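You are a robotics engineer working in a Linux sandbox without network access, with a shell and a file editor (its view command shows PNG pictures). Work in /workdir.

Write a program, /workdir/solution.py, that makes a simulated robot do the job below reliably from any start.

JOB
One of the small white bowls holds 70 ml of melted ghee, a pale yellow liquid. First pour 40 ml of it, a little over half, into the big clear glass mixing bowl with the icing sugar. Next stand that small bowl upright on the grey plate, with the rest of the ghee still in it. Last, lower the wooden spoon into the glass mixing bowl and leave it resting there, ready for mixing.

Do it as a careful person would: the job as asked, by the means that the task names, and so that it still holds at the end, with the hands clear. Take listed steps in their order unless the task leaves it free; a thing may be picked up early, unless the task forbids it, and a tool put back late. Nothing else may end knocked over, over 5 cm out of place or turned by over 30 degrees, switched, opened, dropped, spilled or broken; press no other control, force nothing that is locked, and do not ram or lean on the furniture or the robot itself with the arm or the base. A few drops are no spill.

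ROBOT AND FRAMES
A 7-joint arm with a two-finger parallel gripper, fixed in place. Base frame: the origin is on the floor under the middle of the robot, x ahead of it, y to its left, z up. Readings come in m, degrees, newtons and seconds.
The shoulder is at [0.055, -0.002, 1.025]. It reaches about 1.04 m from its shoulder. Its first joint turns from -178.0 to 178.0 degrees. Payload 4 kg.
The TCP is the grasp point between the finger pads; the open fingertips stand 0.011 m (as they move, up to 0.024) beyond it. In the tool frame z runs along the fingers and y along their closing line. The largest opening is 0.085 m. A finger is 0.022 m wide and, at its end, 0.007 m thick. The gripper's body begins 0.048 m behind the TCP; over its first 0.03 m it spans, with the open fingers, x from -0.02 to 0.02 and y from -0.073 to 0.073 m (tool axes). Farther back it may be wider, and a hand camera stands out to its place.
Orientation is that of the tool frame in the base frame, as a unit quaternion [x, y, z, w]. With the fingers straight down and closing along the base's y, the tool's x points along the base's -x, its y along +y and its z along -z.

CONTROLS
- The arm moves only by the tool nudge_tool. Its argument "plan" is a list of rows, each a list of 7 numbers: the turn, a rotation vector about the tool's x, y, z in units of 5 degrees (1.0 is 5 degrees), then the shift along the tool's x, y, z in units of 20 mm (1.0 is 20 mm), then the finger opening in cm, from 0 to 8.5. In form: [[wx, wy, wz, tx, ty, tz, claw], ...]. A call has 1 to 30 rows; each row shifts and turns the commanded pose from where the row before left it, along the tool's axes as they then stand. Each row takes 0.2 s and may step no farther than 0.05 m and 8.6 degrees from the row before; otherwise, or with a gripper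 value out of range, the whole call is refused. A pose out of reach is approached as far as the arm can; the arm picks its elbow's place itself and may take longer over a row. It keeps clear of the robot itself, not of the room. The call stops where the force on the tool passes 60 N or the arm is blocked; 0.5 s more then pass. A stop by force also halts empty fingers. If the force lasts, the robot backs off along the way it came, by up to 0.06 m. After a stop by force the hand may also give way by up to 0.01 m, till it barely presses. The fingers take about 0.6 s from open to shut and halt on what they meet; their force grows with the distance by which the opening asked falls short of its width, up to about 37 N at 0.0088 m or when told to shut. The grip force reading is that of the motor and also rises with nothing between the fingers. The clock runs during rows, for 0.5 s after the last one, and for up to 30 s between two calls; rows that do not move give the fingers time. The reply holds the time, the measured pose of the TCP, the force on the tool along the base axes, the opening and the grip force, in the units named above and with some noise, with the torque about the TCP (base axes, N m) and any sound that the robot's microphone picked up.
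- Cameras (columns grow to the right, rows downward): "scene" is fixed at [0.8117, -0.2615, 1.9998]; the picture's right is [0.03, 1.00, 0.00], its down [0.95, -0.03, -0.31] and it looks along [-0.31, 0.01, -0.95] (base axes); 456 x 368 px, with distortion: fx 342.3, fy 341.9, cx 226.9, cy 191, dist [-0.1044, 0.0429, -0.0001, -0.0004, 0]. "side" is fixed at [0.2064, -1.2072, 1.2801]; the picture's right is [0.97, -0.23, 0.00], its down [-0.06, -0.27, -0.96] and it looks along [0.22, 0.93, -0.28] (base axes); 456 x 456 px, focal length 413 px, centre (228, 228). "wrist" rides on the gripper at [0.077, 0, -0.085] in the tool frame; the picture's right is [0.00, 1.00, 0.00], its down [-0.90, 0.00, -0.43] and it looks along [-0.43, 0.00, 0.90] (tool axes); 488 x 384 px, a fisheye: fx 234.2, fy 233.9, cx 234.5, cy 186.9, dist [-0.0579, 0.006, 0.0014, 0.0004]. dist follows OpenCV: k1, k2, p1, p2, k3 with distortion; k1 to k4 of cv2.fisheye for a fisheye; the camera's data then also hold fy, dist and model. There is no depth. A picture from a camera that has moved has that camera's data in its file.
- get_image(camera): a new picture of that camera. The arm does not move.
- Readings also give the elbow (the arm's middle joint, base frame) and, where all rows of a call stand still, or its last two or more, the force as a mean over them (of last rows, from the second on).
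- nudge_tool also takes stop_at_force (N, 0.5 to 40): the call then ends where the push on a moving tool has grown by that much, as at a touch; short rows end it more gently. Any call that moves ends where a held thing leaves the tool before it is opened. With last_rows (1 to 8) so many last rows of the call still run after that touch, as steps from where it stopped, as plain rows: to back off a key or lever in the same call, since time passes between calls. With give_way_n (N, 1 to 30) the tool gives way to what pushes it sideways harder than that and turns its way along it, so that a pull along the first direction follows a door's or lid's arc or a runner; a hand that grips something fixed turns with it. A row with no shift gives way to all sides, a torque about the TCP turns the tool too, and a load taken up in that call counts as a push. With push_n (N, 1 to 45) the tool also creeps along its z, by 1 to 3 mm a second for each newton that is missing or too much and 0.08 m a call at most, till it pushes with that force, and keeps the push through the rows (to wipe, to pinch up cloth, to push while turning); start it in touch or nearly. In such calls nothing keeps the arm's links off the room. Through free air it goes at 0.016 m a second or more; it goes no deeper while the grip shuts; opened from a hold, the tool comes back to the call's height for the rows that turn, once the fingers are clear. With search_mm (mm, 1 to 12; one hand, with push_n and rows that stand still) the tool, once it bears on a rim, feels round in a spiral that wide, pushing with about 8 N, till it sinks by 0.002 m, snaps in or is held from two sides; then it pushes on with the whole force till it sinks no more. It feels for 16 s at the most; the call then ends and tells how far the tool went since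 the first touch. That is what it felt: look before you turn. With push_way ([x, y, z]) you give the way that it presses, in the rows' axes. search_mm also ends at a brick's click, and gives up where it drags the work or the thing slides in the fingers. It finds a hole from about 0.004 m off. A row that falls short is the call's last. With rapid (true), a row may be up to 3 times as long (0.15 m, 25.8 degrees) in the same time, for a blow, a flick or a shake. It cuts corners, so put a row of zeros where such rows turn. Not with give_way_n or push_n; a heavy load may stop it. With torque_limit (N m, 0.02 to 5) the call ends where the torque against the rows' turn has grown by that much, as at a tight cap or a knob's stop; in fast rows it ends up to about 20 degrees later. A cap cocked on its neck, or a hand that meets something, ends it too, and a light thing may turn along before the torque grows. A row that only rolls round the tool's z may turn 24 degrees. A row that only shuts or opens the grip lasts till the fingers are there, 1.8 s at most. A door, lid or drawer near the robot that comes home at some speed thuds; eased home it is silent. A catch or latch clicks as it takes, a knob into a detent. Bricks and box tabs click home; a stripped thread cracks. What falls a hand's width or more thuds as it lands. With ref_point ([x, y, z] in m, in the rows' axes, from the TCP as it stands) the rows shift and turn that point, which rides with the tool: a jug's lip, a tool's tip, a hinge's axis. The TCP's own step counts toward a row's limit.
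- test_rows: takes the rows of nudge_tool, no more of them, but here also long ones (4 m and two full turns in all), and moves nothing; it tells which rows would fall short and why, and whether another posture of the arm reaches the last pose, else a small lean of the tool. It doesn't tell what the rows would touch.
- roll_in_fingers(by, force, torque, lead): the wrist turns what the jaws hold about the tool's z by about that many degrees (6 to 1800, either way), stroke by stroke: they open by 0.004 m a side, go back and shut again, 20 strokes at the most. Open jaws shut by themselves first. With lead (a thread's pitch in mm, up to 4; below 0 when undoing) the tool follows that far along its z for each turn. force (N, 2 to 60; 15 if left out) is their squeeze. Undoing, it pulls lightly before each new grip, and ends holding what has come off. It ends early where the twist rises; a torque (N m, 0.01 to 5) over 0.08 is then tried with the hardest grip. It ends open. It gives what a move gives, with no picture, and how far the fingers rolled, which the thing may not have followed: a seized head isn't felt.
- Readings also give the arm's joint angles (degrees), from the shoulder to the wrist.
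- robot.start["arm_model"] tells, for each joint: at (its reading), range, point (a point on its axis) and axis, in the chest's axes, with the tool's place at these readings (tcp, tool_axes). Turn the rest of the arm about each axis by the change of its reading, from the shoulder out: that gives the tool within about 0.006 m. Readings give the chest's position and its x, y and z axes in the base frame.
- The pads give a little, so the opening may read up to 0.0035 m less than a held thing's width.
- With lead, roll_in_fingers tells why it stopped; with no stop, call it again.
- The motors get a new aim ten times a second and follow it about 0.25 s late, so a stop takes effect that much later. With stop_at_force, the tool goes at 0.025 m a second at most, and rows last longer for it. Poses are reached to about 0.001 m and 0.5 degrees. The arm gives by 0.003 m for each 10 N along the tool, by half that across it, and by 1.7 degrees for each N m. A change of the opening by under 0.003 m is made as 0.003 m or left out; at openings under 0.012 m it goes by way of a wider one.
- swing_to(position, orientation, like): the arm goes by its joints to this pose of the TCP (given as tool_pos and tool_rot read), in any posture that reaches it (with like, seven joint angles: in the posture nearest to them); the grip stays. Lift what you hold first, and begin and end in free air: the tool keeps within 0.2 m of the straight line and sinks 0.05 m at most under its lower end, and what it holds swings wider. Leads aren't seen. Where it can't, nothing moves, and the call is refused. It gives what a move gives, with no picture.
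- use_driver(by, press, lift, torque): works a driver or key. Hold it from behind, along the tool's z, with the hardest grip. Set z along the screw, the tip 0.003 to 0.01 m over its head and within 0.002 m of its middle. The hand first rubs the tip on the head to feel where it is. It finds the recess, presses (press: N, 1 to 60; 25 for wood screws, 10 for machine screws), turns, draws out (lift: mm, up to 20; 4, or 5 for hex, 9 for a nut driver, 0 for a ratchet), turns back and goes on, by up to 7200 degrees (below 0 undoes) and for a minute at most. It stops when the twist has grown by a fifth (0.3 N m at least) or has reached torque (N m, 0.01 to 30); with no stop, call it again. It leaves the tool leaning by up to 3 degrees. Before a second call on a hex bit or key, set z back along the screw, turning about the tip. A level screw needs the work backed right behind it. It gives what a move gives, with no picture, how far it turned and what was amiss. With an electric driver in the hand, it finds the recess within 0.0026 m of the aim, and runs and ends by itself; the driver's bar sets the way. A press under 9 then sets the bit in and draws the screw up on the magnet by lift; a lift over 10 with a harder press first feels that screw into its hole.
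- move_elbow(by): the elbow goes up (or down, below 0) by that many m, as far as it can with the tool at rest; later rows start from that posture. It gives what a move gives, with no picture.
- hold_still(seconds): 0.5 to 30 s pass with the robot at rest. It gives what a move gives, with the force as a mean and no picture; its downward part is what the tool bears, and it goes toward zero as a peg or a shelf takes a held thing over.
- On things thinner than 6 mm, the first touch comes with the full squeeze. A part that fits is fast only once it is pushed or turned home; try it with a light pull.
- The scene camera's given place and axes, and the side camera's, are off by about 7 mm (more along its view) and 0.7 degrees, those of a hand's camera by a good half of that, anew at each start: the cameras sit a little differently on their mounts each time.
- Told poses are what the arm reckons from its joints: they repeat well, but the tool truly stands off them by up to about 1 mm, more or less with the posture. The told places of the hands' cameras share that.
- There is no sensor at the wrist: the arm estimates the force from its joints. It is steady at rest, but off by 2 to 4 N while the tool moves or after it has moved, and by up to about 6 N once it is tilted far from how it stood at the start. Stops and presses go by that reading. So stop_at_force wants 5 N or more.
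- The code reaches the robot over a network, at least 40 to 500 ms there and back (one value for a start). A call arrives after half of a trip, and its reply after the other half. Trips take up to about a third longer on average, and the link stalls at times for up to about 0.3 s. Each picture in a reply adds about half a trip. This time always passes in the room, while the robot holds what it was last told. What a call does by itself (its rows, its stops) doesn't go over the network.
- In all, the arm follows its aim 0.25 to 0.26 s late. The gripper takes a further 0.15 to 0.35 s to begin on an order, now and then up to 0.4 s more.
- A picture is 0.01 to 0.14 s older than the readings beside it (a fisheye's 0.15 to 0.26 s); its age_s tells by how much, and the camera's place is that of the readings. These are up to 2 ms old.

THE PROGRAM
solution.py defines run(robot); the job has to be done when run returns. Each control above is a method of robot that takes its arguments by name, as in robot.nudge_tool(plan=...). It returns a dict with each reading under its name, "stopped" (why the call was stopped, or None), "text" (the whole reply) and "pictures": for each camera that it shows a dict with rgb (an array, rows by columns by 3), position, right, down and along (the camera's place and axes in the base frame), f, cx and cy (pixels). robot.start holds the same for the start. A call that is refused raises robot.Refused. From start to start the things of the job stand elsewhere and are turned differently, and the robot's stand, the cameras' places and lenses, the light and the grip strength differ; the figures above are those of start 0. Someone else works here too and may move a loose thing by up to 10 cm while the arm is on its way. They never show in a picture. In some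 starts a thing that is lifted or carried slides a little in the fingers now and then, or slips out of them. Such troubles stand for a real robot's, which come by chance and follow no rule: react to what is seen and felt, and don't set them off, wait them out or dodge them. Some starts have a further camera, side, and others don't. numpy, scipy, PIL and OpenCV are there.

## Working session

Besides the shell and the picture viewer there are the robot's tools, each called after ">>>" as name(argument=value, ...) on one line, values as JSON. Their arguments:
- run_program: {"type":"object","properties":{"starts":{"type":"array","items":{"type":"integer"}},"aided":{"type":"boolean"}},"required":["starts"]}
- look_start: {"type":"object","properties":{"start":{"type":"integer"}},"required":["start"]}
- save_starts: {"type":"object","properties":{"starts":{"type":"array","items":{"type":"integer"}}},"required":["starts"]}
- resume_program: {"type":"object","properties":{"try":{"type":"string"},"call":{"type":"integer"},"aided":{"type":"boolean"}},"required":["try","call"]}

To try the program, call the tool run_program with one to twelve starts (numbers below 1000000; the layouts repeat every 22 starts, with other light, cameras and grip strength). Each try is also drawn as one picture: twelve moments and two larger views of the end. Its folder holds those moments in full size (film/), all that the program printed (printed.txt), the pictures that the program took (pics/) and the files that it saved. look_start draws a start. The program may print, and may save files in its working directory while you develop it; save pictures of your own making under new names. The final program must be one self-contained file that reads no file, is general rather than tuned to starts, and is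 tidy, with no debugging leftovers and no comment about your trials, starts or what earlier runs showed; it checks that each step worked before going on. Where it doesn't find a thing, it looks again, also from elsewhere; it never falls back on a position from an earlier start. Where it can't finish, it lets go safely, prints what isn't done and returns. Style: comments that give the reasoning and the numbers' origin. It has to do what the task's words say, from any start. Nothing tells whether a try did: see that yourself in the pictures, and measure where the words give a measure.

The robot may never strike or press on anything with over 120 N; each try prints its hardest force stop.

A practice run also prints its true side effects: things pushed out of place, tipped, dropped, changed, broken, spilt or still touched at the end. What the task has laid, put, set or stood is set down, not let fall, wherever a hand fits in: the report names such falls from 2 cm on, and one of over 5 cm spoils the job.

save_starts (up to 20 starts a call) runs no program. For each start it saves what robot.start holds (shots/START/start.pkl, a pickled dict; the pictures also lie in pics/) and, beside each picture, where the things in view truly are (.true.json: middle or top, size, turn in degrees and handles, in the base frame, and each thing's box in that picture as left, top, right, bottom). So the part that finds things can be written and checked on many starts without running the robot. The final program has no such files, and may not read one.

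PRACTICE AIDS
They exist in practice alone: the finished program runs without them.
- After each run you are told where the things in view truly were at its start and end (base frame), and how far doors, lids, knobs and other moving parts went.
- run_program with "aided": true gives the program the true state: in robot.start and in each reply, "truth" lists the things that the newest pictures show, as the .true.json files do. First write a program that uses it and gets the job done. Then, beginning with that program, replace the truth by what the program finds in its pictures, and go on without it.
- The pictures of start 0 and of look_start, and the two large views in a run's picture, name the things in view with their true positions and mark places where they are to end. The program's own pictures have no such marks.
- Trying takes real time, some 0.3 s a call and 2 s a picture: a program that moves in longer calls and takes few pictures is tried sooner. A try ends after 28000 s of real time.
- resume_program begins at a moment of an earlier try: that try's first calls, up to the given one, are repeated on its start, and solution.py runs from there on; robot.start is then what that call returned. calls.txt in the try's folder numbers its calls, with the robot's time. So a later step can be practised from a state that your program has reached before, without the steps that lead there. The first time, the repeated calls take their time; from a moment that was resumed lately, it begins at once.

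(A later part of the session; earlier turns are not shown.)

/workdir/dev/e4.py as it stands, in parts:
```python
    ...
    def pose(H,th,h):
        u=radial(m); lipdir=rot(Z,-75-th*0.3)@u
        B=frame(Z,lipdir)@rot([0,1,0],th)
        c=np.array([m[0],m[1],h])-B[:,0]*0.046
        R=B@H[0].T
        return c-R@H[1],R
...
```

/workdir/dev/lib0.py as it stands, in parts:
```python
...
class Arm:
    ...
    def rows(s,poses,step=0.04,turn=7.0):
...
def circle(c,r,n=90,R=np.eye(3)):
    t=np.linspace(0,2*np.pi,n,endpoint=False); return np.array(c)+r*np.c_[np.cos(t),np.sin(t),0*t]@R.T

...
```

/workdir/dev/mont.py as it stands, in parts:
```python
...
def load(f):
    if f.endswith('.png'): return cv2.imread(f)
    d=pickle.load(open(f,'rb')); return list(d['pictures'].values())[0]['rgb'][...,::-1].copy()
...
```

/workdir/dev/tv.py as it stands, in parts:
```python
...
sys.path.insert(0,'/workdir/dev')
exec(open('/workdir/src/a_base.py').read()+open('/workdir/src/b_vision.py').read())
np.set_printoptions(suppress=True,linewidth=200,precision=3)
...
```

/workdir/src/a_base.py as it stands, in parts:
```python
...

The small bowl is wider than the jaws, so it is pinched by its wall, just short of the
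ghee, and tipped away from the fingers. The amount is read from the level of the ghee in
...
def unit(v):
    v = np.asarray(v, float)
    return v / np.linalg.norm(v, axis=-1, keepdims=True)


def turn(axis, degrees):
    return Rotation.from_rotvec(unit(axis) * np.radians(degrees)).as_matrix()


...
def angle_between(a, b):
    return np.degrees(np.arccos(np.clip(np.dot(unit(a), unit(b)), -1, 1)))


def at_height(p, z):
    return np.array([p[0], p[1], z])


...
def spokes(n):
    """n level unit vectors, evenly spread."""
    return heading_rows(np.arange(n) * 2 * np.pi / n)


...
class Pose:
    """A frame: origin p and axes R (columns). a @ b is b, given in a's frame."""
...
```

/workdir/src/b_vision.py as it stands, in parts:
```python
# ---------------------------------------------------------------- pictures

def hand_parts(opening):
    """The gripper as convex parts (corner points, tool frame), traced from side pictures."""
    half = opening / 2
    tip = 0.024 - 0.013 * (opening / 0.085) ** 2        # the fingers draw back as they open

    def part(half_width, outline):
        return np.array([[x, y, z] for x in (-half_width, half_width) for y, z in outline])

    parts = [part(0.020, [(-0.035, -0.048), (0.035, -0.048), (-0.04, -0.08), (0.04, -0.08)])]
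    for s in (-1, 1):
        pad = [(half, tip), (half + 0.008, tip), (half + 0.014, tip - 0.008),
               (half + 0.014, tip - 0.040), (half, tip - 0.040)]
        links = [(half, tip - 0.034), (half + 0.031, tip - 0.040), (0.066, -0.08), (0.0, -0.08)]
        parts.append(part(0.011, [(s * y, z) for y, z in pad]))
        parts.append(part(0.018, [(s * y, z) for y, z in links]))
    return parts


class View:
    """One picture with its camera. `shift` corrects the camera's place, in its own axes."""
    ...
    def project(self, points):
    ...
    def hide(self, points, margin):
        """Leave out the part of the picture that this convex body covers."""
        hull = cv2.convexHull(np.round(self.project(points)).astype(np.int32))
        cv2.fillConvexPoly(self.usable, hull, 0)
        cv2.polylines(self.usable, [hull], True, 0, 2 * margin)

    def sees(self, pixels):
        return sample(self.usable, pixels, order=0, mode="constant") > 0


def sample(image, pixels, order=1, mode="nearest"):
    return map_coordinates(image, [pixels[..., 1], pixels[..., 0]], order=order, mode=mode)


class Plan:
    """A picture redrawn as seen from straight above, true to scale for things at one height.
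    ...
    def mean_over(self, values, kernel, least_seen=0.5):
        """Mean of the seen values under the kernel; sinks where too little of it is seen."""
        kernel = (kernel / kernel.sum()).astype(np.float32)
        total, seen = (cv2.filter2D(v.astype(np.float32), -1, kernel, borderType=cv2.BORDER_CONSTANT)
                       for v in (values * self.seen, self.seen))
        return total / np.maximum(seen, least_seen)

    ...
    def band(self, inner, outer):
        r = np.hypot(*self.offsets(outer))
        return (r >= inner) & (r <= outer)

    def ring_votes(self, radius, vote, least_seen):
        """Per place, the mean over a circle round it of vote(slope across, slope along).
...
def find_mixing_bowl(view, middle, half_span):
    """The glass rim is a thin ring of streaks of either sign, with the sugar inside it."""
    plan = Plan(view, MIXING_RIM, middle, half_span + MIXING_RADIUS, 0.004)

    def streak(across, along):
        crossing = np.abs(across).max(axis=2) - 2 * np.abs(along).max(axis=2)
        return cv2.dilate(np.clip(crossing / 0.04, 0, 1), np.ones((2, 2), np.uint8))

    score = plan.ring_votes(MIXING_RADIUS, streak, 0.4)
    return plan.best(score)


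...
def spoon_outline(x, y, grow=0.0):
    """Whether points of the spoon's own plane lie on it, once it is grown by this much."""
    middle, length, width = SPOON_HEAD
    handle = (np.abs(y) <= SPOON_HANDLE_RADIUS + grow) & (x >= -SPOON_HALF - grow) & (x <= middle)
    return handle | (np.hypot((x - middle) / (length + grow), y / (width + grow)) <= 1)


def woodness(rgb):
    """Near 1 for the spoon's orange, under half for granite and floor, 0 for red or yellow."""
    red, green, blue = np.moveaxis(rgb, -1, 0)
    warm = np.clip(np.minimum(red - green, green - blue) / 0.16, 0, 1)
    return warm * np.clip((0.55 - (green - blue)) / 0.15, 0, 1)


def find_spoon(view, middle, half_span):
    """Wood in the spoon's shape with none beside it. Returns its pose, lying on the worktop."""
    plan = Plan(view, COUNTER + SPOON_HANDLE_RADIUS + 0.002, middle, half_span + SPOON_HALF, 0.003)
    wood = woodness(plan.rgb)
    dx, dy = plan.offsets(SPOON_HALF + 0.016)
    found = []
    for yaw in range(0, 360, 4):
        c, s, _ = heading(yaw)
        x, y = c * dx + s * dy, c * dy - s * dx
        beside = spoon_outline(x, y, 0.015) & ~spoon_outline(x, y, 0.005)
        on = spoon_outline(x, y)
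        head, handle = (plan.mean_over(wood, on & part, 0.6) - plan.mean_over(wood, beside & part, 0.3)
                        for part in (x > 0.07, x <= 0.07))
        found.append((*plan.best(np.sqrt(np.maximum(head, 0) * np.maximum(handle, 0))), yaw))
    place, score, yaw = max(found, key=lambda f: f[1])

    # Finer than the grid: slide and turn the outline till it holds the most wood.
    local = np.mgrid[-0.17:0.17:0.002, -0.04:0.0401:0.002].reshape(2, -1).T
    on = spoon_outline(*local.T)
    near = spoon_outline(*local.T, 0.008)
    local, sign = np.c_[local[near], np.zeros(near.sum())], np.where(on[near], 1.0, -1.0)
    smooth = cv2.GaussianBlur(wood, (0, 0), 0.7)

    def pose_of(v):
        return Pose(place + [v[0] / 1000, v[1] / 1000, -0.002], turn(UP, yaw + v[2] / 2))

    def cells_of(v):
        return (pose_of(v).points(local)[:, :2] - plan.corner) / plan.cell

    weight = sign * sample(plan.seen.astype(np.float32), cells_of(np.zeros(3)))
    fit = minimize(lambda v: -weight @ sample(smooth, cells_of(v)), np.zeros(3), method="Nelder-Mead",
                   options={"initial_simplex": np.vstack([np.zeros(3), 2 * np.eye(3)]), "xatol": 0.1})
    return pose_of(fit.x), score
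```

View /workdir/view/a.png

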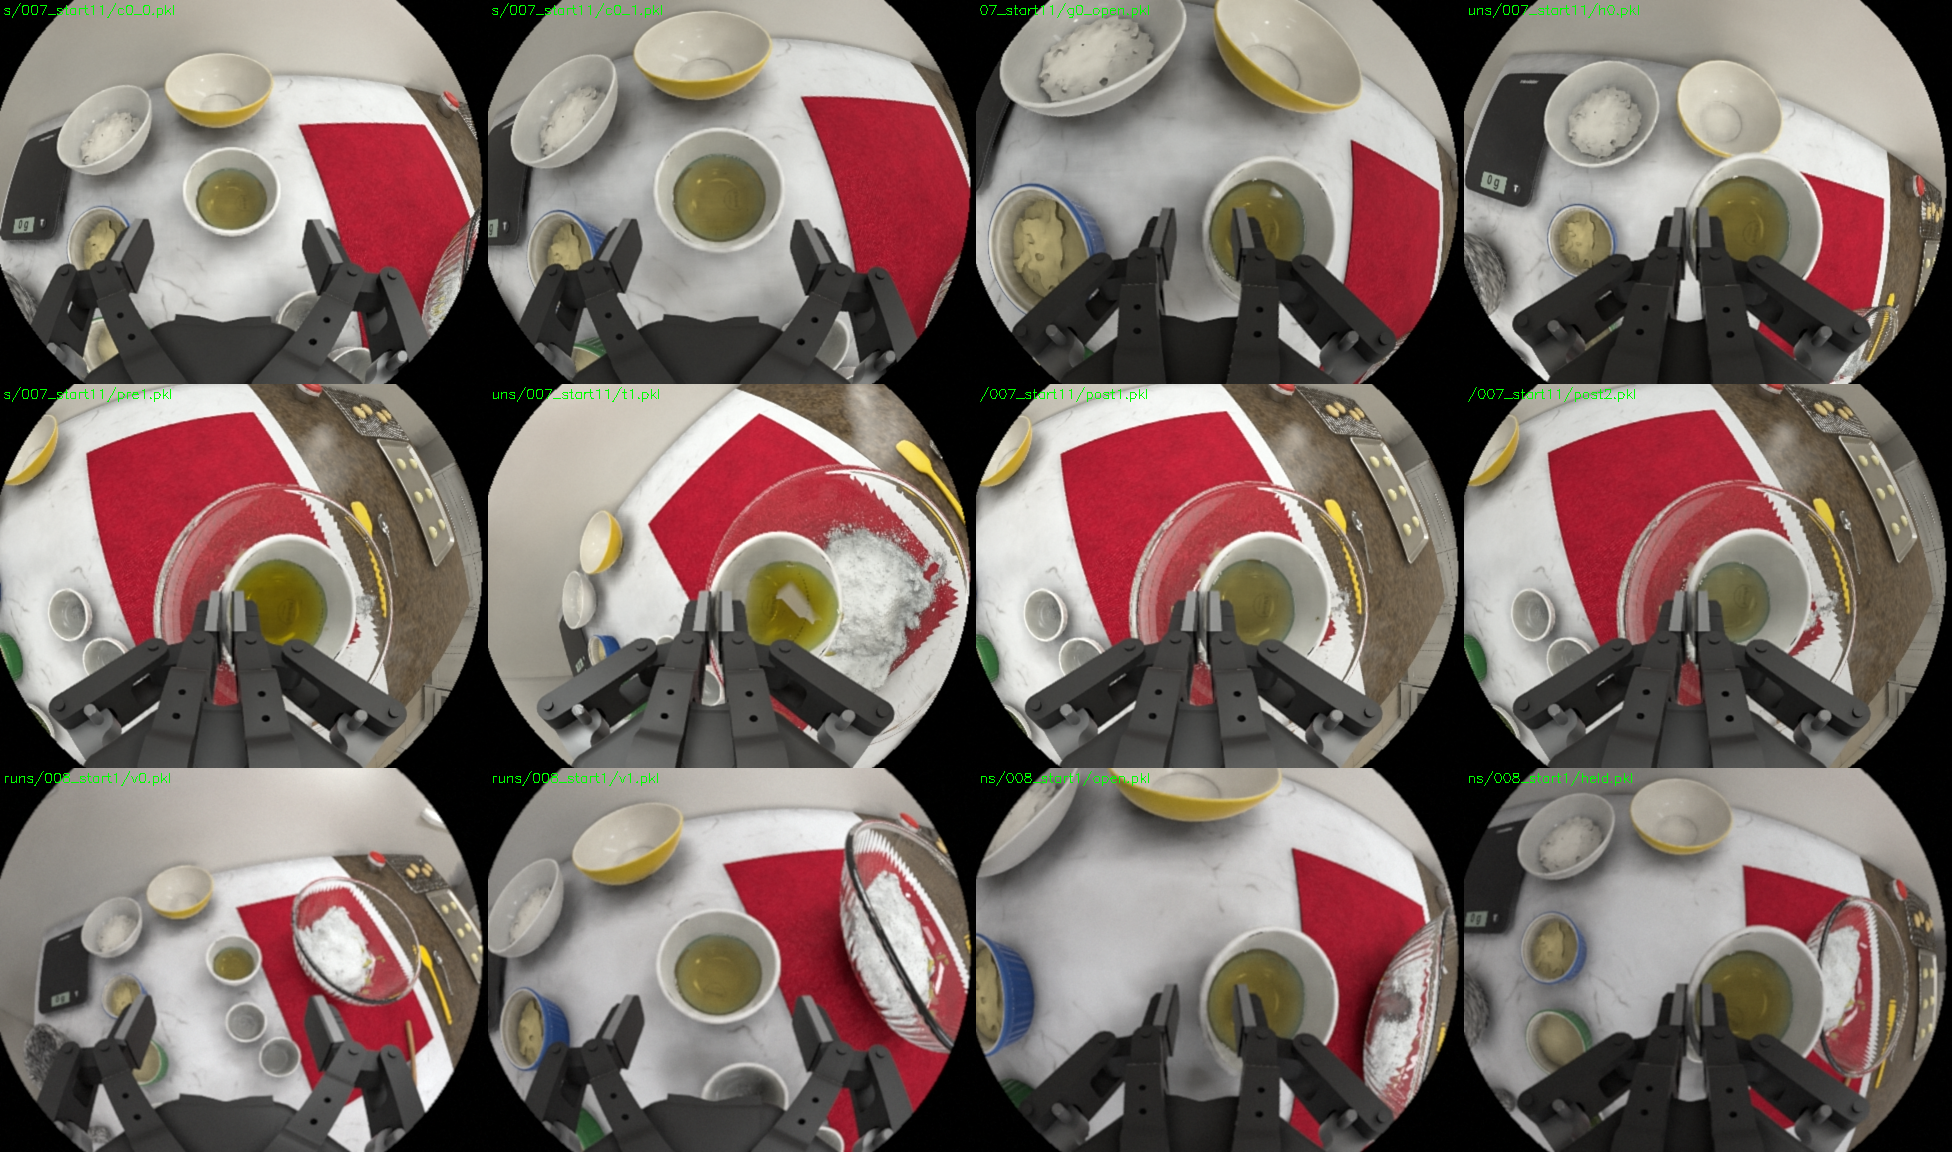

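```bash
cd /workdir; python3 - <<'EOF'
s=open('src/b_vision.py').read()
s=s.replace('''    score = plan.ring_votes(MIXING_RADIUS, streak, 0.4)
    return plan.best(score)
''','''    floor = Plan(view, COUNTER + 0.03, middle, half_span + MIXING_RADIUS, 0.004)
    white = floor.rgb.min(axis=2) > np.maximum(0.55, 0.8 * floor.rgb.max(axis=2))
    sugar = np.clip(floor.mean_over(white, floor.band(0, 0.06)) / 0.6, 0, 1)
    return plan.best(plan.ring_votes(MIXING_RADIUS, streak, 0.4) * sugar)
''')
i=s.index('def find_spoon')
s=s[:i]+'''def find_spoon(view, middle, half_span):
    """Wood in the spoon's shape with none beside it. Returns its pose, lying on the worktop."""
    plan = Plan(view, COUNTER + SPOON_HANDLE_RADIUS + 0.002, middle, half_span + SPOON_HALF, 0.003)
    wood = cv2.GaussianBlur(woodness(plan.rgb) * plan.seen, (0, 0), 0.6)
    seen = plan.seen.astype(np.float32)
    x, y = np.mgrid[-0.165:0.166:0.003, -0.039:0.04:0.003].reshape(2, -1)
    on = spoon_outline(x, y)
    beside = spoon_outline(x, y, 0.015) & ~spoon_outline(x, y, 0.005)
    x, y, on = x[on | beside], y[on | beside], on[on | beside]
    from_head = np.column_stack([x - SPOON_HEAD[0], y, np.zeros_like(x)])

    def score(head, yaw):
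        cells = ((from_head @ turn(UP, yaw).T)[:, :2] + head - plan.corner) / plan.cell
        values, weights = sample(wood, cells, mode="constant"), sample(seen, cells, mode="constant")

        def mean(part, least_seen):
            return values[part].sum() / max(weights[part].sum(), least_seen * part.sum())

        ends = [mean(on & end, 0.7) - mean(~on & end, 0.3) for end in (x > 0.07, x <= 0.07)]
        return np.sqrt(np.prod(np.maximum(ends, 0)))

    # The head is a blob of wood; from each of the best blobs try the handle all round.
    blobs = plan.mean_over(wood, plan.band(0, 0.02)) - plan.mean_over(wood, plan.band(0.038, 0.048))
    tried = []
    for _ in range(10):
        head = plan.best(blobs)[0][:2]
        tried += [(score(head, yaw), *head, yaw) for yaw in np.arange(0, 360, 2.0)]
        cv2.circle(blobs, np.round((head - plan.corner) / plan.cell).astype(int), 8, -1.0, -1)
    first = np.array(max(tried)[1:])
    steps = np.vstack([np.zeros(3), np.diag([0.005, 0.005, 1.5])])
    fit = minimize(lambda v: -score(v[:2], v[2]), first, method="Nelder-Mead",
                   options={"initial_simplex": first + steps, "xatol": 0.01, "fatol": 1e-4})
    R = turn(UP, fit.x[2])
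    return Pose(at_height(fit.x, COUNTER + SPOON_HANDLE_RADIUS) - SPOON_HEAD[0] * R[:, 0], R), -fit.fun


'''
open('src/b_vision.py','w').write(s)
EOF
cat > src/c_bowl.py <<'EOF'
BowlFit = namedtuple("BowlFit", "pose ml score")


class BowlModel:
    """The small bowl's rim and the ghee's shoreline, as they would look from one camera.

    A trial v has seven numbers: a shift and a turn of the expected pose, in the axes of
    `pivot` and about its origin, and a change of the ghee's depth. Trials come in rows.
    """

    SPOKES = spokes(72)

    def __init__(self, view, expected, ml, pivot):
        self.view, self.expected, self.pivot = view, expected, pivot
        self.depth = np.interp(-ml, -GHEE_ML, GHEE_DEPTH)

    def poses(self, v):
        turns = Rotation.from_rotvec(np.radians(v[:, 3:6]) @ self.pivot.R.T).as_matrix()
        middles = self.pivot.p + v[:, :3] @ self.pivot.R.T + turns @ (self.expected.p - self.pivot.p)
        return middles, turns @ self.expected.R

    def rim(self, v, grow=0.0):
        middles, axes = self.poses(v)
        return middles[:, None] + (BOWL_EDGE_RADIUS + grow) * self.SPOKES @ axes.transpose(0, 2, 1)

    def shore(self, v, grow=0.0):
        # The surface stays level: its middle hangs under the point where the normals of
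        # the wall meet the bowl's axis.
        middles, axes = self.poses(v)
        depth = self.depth + v[:, 6:]
        radius, above, below = (np.interp(depth + d, GHEE_DEPTH, GHEE_RADIUS) for d in (0, -0.002, 0.002))
        hang = radius * (above - below) / 0.004
        centres = middles - axes[:, :, 2] * (depth - hang) - UP * hang
        return centres[:, None] + (radius + grow)[:, None] * self.SPOKES

    def rim_shows(self, v):
        """The inside of the wall faces the camera only on the far side and the flanks."""
        middles, axes = self.poses(v)
        outward = self.SPOKES @ axes.transpose(0, 2, 1)
        sight = unit(self.rim(v) - self.view.place)
        return (outward * sight).sum(axis=2) > 0.0

    def shore_shows(self, v):
        """The near rim may hide a part of the shoreline."""
        middles, axes = self.poses(v)
        sight, normal = self.shore(v) - self.view.place, axes[:, None, :, 2]
        share = ((middles - self.view.place)[:, None] * normal).sum(axis=2) / (sight * normal).sum(axis=2)
        crossing = self.view.place + sight * share[..., None]
        return np.linalg.norm(crossing - middles[:, None], axis=2) < BOWL_EDGE_RADIUS - 0.002


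def edge_near(image, pixels, outward, reach):
    """The steepest outward rise within `reach` pixels of each point: its place and slope."""
    step = 0.25
    offsets = np.arange(-reach - 2, reach + 2 + step, step)
    profiles = sample(image, pixels[:, None] + offsets[None, :, None] * outward[:, None])
    slopes = gaussian_filter1d(profiles, 0.6 / step, axis=1, order=1) / step
    margin = int(2 / step)
    peak = margin + np.argmax(slopes[:, margin:-margin], axis=1)
    before, top, after = (slopes[np.arange(len(peak)), peak + k] for k in (-1, 0, 1))
    between = np.clip(0.5 * (before - after) / np.minimum(before - 2 * top + after, -1e-9), -1, 1)
    return pixels + (offsets[peak] + between * step)[:, None] * outward, top


def fit_bowl(view, expected, ml, pivot, spread):
    """The small bowl's pose and content from a close picture; `spread` is each number's doubt.

    The rim fixes where the bowl is, and so the shoreline's size tells its depth.
    """
    model, spread = BowlModel(view, expected, ml, pivot), np.array(spread, float)
    red, green, blue = np.moveaxis(view.rgb + 10, -1, 0)
    # Per line: its points, where it shows, what rises outward across it and by how much.
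    # The red channel is blind to the ghee's glow on the wall, the blue one keenest to it.
    lines = [(model.rim, model.rim_shows, np.log(red), 0.08),
             (model.shore, model.shore_shows, np.log(blue / green), 0.25)]

    def shares_matched(v, width):
        shares = []
        for points, shows, image, rise in lines:
            inner, outer = (view.project(points(v, grow)) for grow in (-width, width))
            counted = shows(v) & view.sees(inner) & view.sees(outer)
            match = np.clip((sample(image, outer) - sample(image, inner)) / rise, 0, 1)
            shares.append((match * counted).sum(axis=1) / np.maximum(counted.sum(axis=1), 20))
        return np.array(shares)

    # Coarse: draw trials, keep the best, draw again round them with a finer comb.
    random = np.random.default_rng(0)
    trials = random.normal(size=(3000, 7)) * spread
    for width in (0.003, 0.0025, 0.002, 0.0015, 0.0015):
        merit = shares_matched(trials, width).sum(axis=0) - 0.004 * ((trials / spread) ** 2).sum(axis=1)
        best = trials[np.argsort(-merit)[:30]]
        scatter = 0.5 * np.cov(best.T) + np.diag((0.05 * spread) ** 2)
        trials = np.vstack([best, np.repeat(best, 30, axis=0) + random.multivariate_normal(np.zeros(7), scatter, 900)])

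    # Fine: find both lines to a fraction of a pixel and fit to them.
    v = best[0]
    for reach in (3, 2, 1.5):
        marks = []
        for (points, shows, _, _), image in zip(lines, (red, blue)):
            pixels = view.project(points(v[None])[0])
            along = np.roll(pixels, -1, axis=0) - np.roll(pixels, 1, axis=0)
            outward = unit(along[:, ::-1] * [1, -1])
            outward *= np.sign(np.sum(outward * (pixels - pixels.mean(axis=0))))
            found, slope = edge_near(image, pixels, outward, reach)
            keep = shows(v[None])[0] & view.sees(pixels) & (slope > 3)
            marks.append((points, found, outward, keep))

        def misfit(u):
            off = [((view.project(points(u[None] * spread)[0]) - found) * outward).sum(axis=1)[keep]
                   for points, found, outward, keep in marks]
            return np.concatenate([*off, 0.5 * u])

        v = least_squares(misfit, v / spread, loss="soft_l1", f_scale=0.3).x * spread
    middles, axes = model.poses(v[None])
    return BowlFit(Pose(middles[0], axes[0]), np.interp(model.depth + v[6], GHEE_DEPTH, GHEE_ML),
                   shares_matched(v[None], 0.0015).min())


EOF
cat > dev/tb.py <<'EOF'
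import sys,pickle,json,glob,time,re
exec(''.join(open(f'/workdir/src/{n}.py').read() for n in ('a_base','b_vision','c_bowl')))
np.set_printoptions(suppress=True,linewidth=200,precision=1)
def truth(rep):
    t=rep['truth']
    if isinstance(t,dict): t=t.get('things',t)
    return {x['name']:x for x in t}
ims=[]
rng=np.random.default_rng(1)
for f in sys.argv[2:]:
    d=pickle.load(open(f,'rb')); v=View(d['pictures']['wrist']); t=truth(d)['small bowl']
    tool=Pose(d['p'],d['R'])
    for part in hand_parts(d['width']): v.hide(tool.points(part),3)
    b=np.array(t['centre'])+UP*0.0275
    held=d['width']<0.012
    e=Pose(b+rng.normal(size=3)*[.004,.004,.002]*(not held),np.eye(3))
    t0=time.time()
    if held: r=fit_bowl(v,e,float(sys.argv[1]),tool,[.006,.004,.006,1,6,1,.005])
    else: r=fit_bowl(v,e,float(sys.argv[1]),e,[.008,.008,.004,.1,.1,.1,.005])
    print(f[-28:].ljust(28),'cam off',v.R.T@(b-r.pose.p)*1000,'tilt %.1f (%d)'%(angle_between(r.pose.R[:,2],UP),t['tilt']),'ml %.1f score %.2f'%(r.ml,r.score),'%.1fs'%(time.time()-t0))
    m=BowlModel(v,r.pose,r.ml,tool); z=np.zeros((1,7))
    im=v.rgb.astype(np.uint8).copy(); im[v.usable==0]=im[v.usable==0]//2+np.array([0,0,60],np.uint8); S=2.5
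    c=v.project(r.pose.p); x0,y0=int(c[0])-95,int(c[1])-95
    im=cv2.warpAffine(im,np.float32([[S,0,-x0*S],[0,S,-y0*S]]),(475,475),flags=cv2.INTER_CUBIC)
    for pts,sh in ((m.rim,m.rim_shows),(m.shore,m.shore_shows)):
        for q,ok in zip(v.project(pts(z)[0]),sh(z)[0]): cv2.circle(im,np.round((q-[x0,y0])*S).astype(int),1,(0,255,0) if ok else (255,0,0),-1)
    cv2.putText(im,f[-22:],(3,14),0,0.5,(0,255,0),1); ims.append(im[...,::-1])
ims=ims[:12]
while len(ims)%4: ims.append(np.zeros_like(ims[0]))
cv2.imwrite('/workdir/view/a.png',np.vstack([np.hstack(ims[i:i+4]) for i in range(0,len(ims),4)]))
EOF
R=runs/007_start11; python3 dev/tb.py 50 $R/c0_?.pkl $R/g0_open.pkl $R/h0.pkl $R/pre[1-4].pkl $R/post[1-3].pkl runs/008_start1/held.pkl $R/w[0-3]_?.pkl
```

```text
Traceback (most recent call last):
  File "/workdir/dev/tb.py", line 13, in <module>
    for part in hand_parts(d['width']): v.hide(tool.points(part),3)
                           ~^^^^^^^^^
KeyError: 'width'
```

View /workdir/view/a.png

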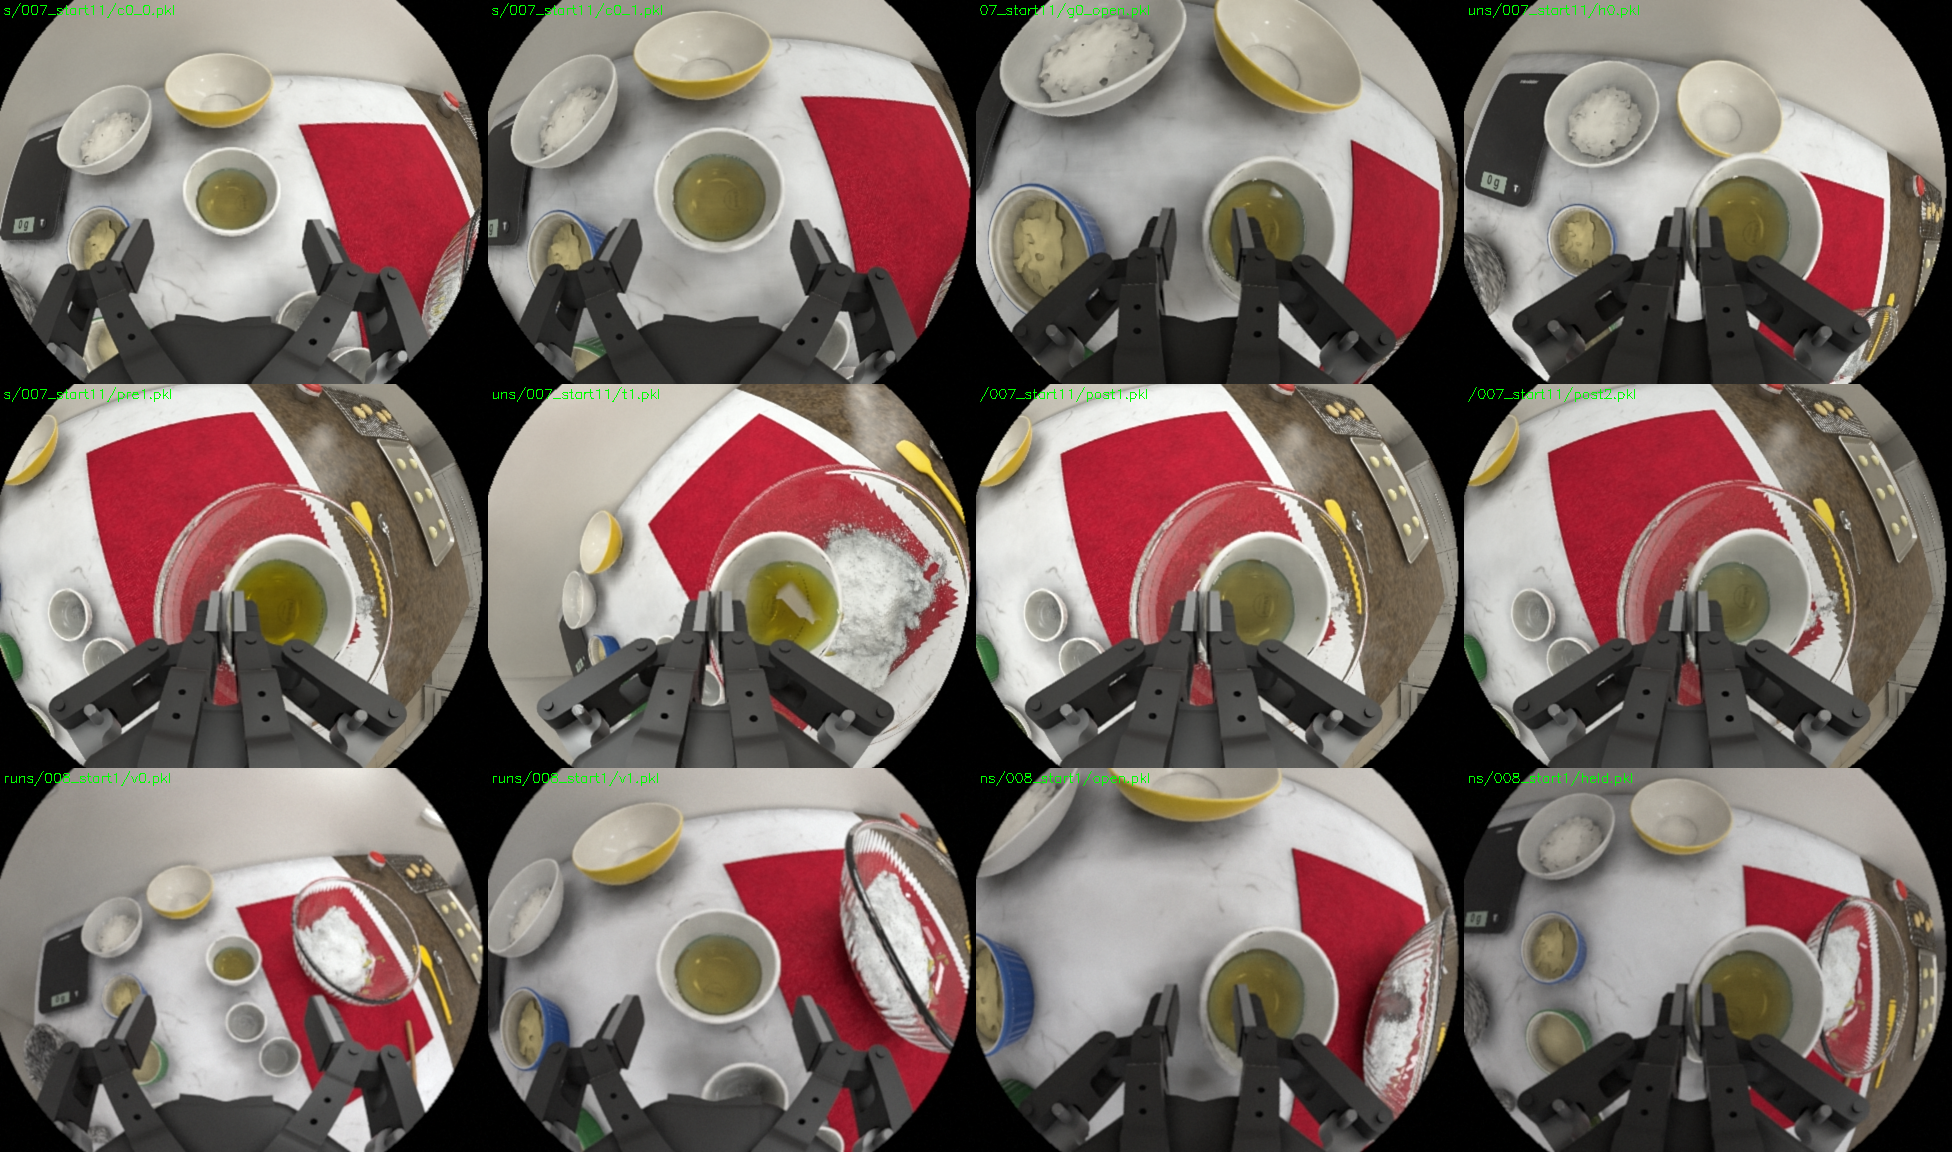

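```bash
cd /workdir; python3 - <<'EOF'
import pickle
d=pickle.load(open('runs/007_start11/h0.pkl','rb')); print(d.keys(), d['text'])
s=open('dev/tb.py').read()
s=s.replace("    tool=Pose","    n=f.split('/')[-1]; d['width']=0.032 if 'open' in n else 0.085 if re.match('[cwvb]\\d',n) else 0.006\n    tool=Pose")
open('dev/tb.py','w').write(s)
EOF
R=runs/007_start11; python3 dev/tb.py 50 $R/c0_?.pkl $R/g0_open.pkl $R/h0.pkl $R/pre[1-4].pkl $R/post[1-3].pkl runs/008_start1/held.pkl $R/w[0-3]_?.pkl
```

```text
dict_keys(['stopped', 'text', 'taken', 'truth', 'pictures', 'p', 'R']) taken
runs/007_start11/c0_0.pkl    cam off [5.1 1.  0.6] tilt 0.0 (0) ml 70.0 score 0.60 0.3s
runs/007_start11/c0_1.pkl    cam off [ 4.2  1.1 -0.5] tilt 0.0 (0) ml 69.6 score 0.74 0.3s
runs/007_start11/g0_open.pkl cam off [ 6.5  2.5 -1. ] tilt 0.0 (0) ml 68.9 score 0.61 0.3s
runs/007_start11/h0.pkl      cam off [ 7.4  2.5 -3.8] tilt 5.4 (1) ml 73.4 score 0.64 0.3s
runs/007_start11/pre1.pkl    cam off [5.5 0.  0.9] tilt 4.8 (3) ml 71.3 score 0.99 0.3s
runs/007_start11/pre2.pkl    cam off [ 4.1 -3.1 -1.2] tilt 12.5 (12) ml 50.6 score 1.00 0.3s
runs/007_start11/pre3.pkl    cam off [ 6.7  1.6 -1.6] tilt 1.5 (2) ml 23.7 score 0.41 0.3s
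runs/007_start11/pre4.pkl    cam off [6.3 0.3 2.7] tilt 3.3 (3) ml 22.7 score 1.00 0.3s
runs/007_start11/post1.pkl   cam off [ 6.6 -0.9 -2.5] tilt 7.9 (6) ml 51.6 score 0.49 0.3s
runs/007_start11/post2.pkl   cam off [ 5.5 -2.5 -2.9] tilt 12.1 (11) ml 24.1 score 0.36 0.3s
runs/007_start11/post3.pkl   cam off [ 7.4  0.4 -1.3] tilt 5.9 (4) ml 24.2 score 0.36 0.3s
runs/008_start1/held.pkl     cam off [ 3.6 -0.8 -1. ] tilt 0.8 (1) ml 66.2 score 0.72 0.3s
runs/007_start11/w0_0.pkl    cam off [4.7 1.8 0.8] tilt 0.0 (0) ml 71.3 score 0.54 0.3s
runs/007_start11/w0_1.pkl    cam off [ 4.6  1.  -1.6] tilt 0.0 (0) ml 69.8 score 0.59 0.3s
runs/007_start11/w1_0.pkl    cam off [5.3 0.8 0.7] tilt 0.0 (0) ml 52.6 score 0.42 0.3s
runs/007_start11/w1_1.pkl    cam off [ 4.9  0.6 -0.9] tilt 0.0 (0) ml 50.9 score 0.49 0.3s
runs/007_start11/w2_0.pkl    cam off [4.  0.9 0.2] tilt 0.0 (0) ml 24.5 score 0.33 0.3s
runs/007_start11/w2_1.pkl    cam off [ 4.1  1.1 -1.3] tilt 0.0 (0) ml 23.9 score 0.36 0.3s
runs/007_start11/w3_0.pkl    cam off [5.2 1.5 0.7] tilt 0.0 (0) ml 24.2 score 0.34 0.3s
runs/007_start11/w3_1.pkl    cam off [ 5.   1.7 -0.7] tilt 0.0 (0) ml 23.5 score 0.37 0.3s/workdir/dev/tb.py:12: SyntaxWarning: invalid escape sequence '\d'
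  n=f.split('/')[-1]; d['width']=0.032 if 'open' in n else 0.085 if re.match('[cwvb]\d',n) else 0.006
```

View /workdir/view/a.png

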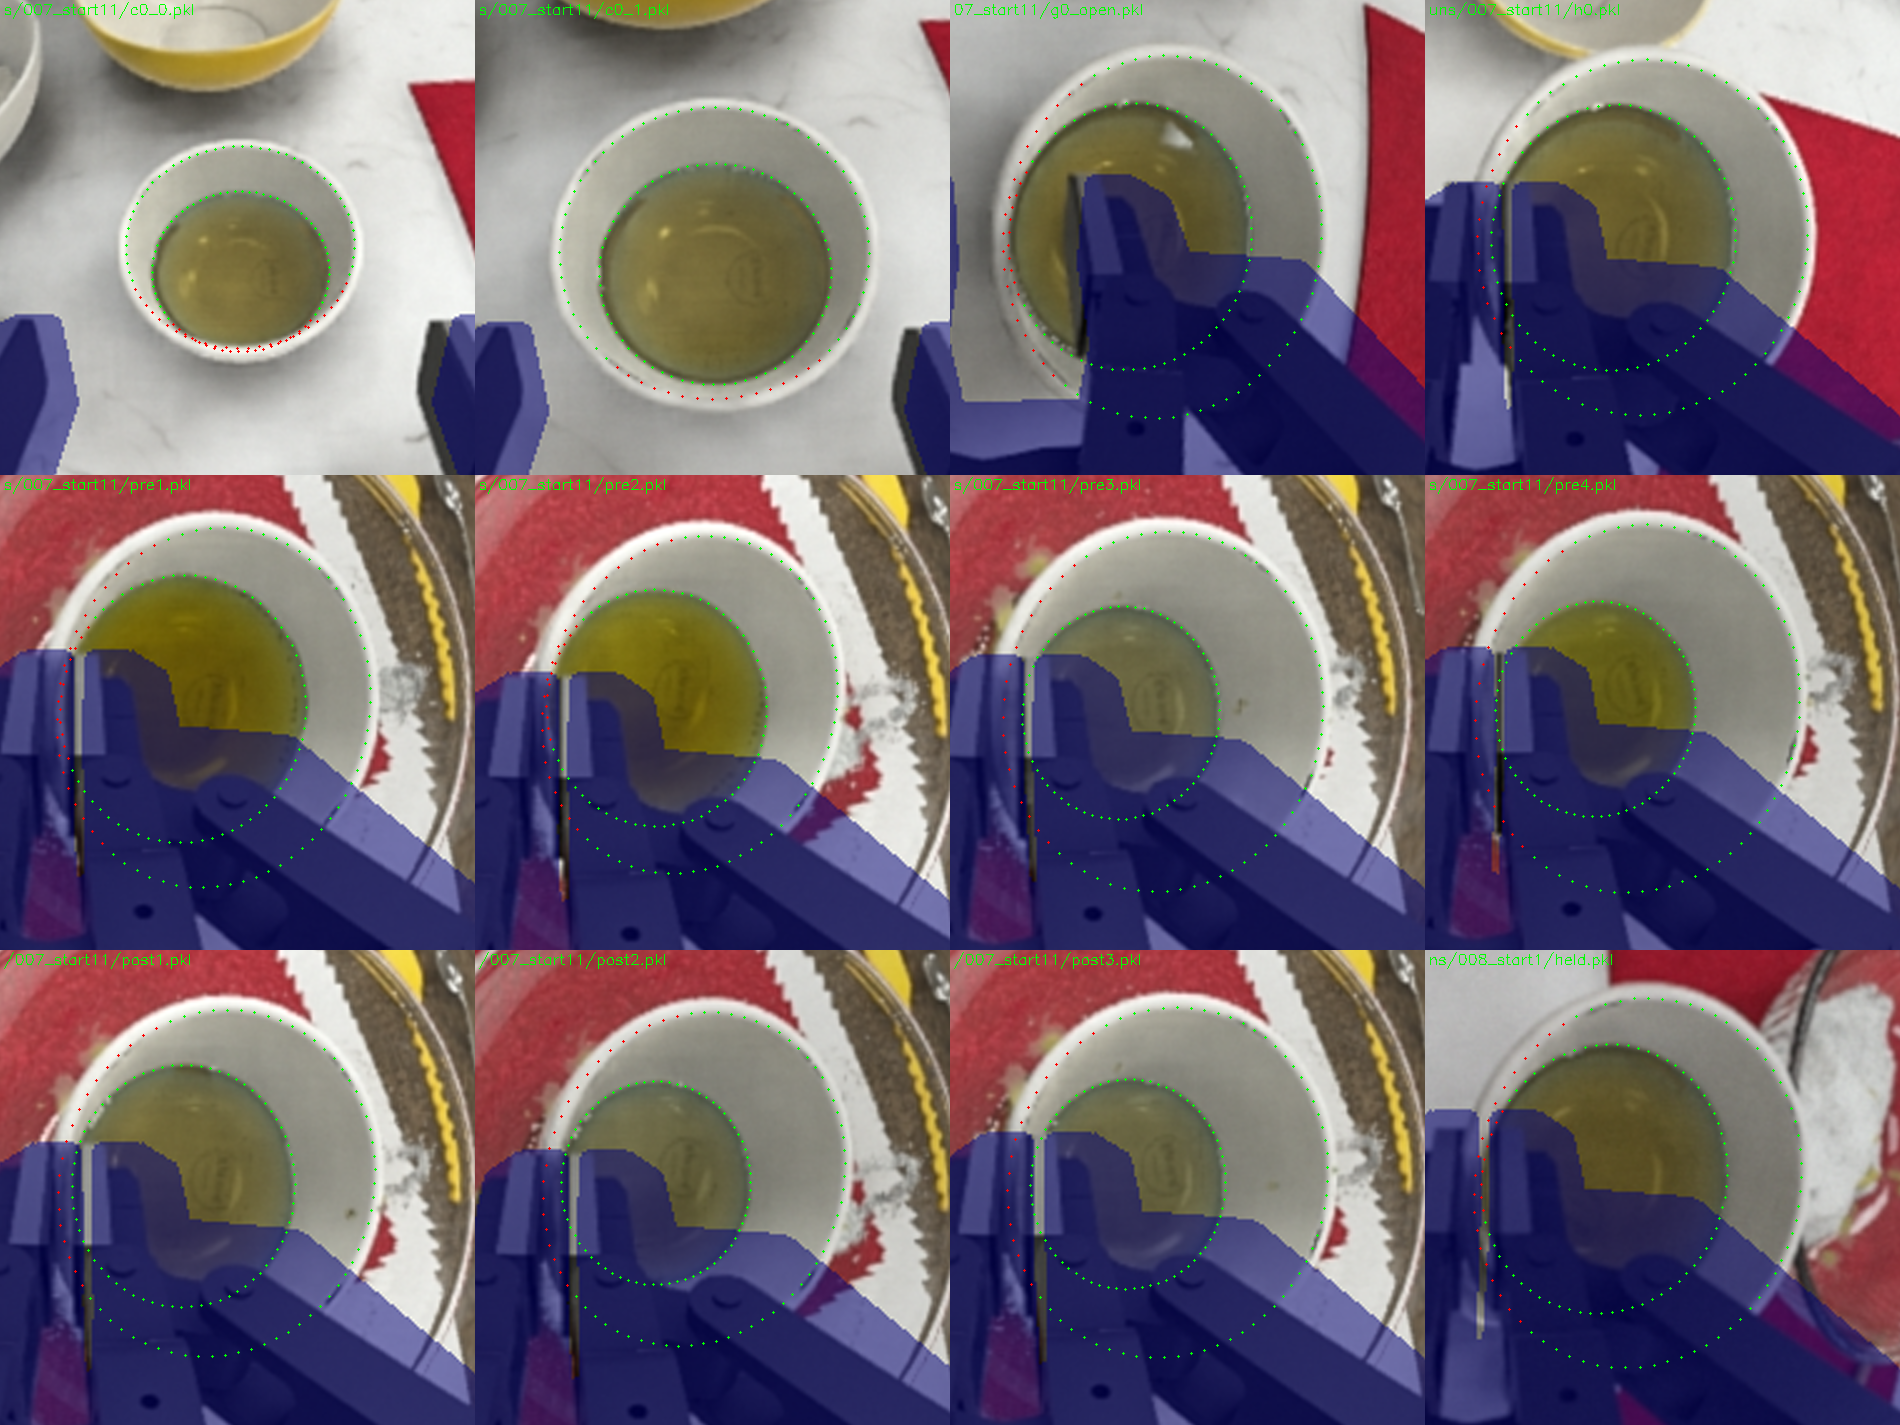

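```bash
cd /workdir; python3 - <<'EOF'
s=open('src/b_vision.py').read()
i=s.index("    parts = [part(0.020"); j=s.index("    return parts")
s=s[:i]+'''    parts = [part(0.022, [(-0.035, -0.048), (0.035, -0.048), (-0.04, -0.08), (0.04, -0.08)])]
    for s in (-1, 1):
        pad = [(half, tip), (half + 0.007, tip), (half + 0.012, tip - 0.012),
               (half + 0.012, tip - 0.040), (half, tip - 0.040)]
        links = [(half, tip - 0.040), (half + 0.029, tip - 0.047), (0.062, -0.066), (0.062, -0.08),
                 (0.0, -0.08)]
        parts.append(part(0.011, [(s * y, z) for y, z in pad]))
        parts.append(part(0.015, [(s * y, z) for y, z in links]))
'''+s[j:]
open('src/b_vision.py','w').write(s)
s=open('src/c_bowl.py').read()
s=s.replace("np.log(blue / green), 0.25)","np.log(blue * blue / red), 0.3)").replace("red, green, blue = np.moveaxis(view.rgb + 10","red, _, blue = np.moveaxis(view.rgb + 10")
open('src/c_bowl.py','w').write(s)
EOF
cat > dev/tm.py <<'EOF'
import sys,pickle
exec(''.join(open(f'/workdir/src/{n}.py').read() for n in ('a_base','b_vision','c_bowl')))
ims=[]
for n,w in (('c0_1',.085),('g0_open',.032),('pre1',.006)):
    d=pickle.load(open(f'/workdir/runs/007_start11/{n}.pkl','rb')); v=View(d['pictures']['wrist'],[.0045,.001,-.001]); tool=Pose(d['p'],d['R'])
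    for part in hand_parts(w): v.hide(tool.points(part),3)
    im=cv2.resize(v.rgb.astype(np.uint8)[150:,:,::-1],None,fx=2,fy=2,interpolation=cv2.INTER_CUBIC)
    c,_=cv2.findContours(cv2.resize(v.usable[150:],None,fx=2,fy=2,interpolation=0),cv2.RETR_LIST,cv2.CHAIN_APPROX_NONE); cv2.drawContours(im,c,-1,(0,255,0),1); ims.append(im)
cv2.imwrite('/workdir/view/a.png',np.vstack(ims))
EOF
python3 dev/tm.py
```

```text
(no output)
```

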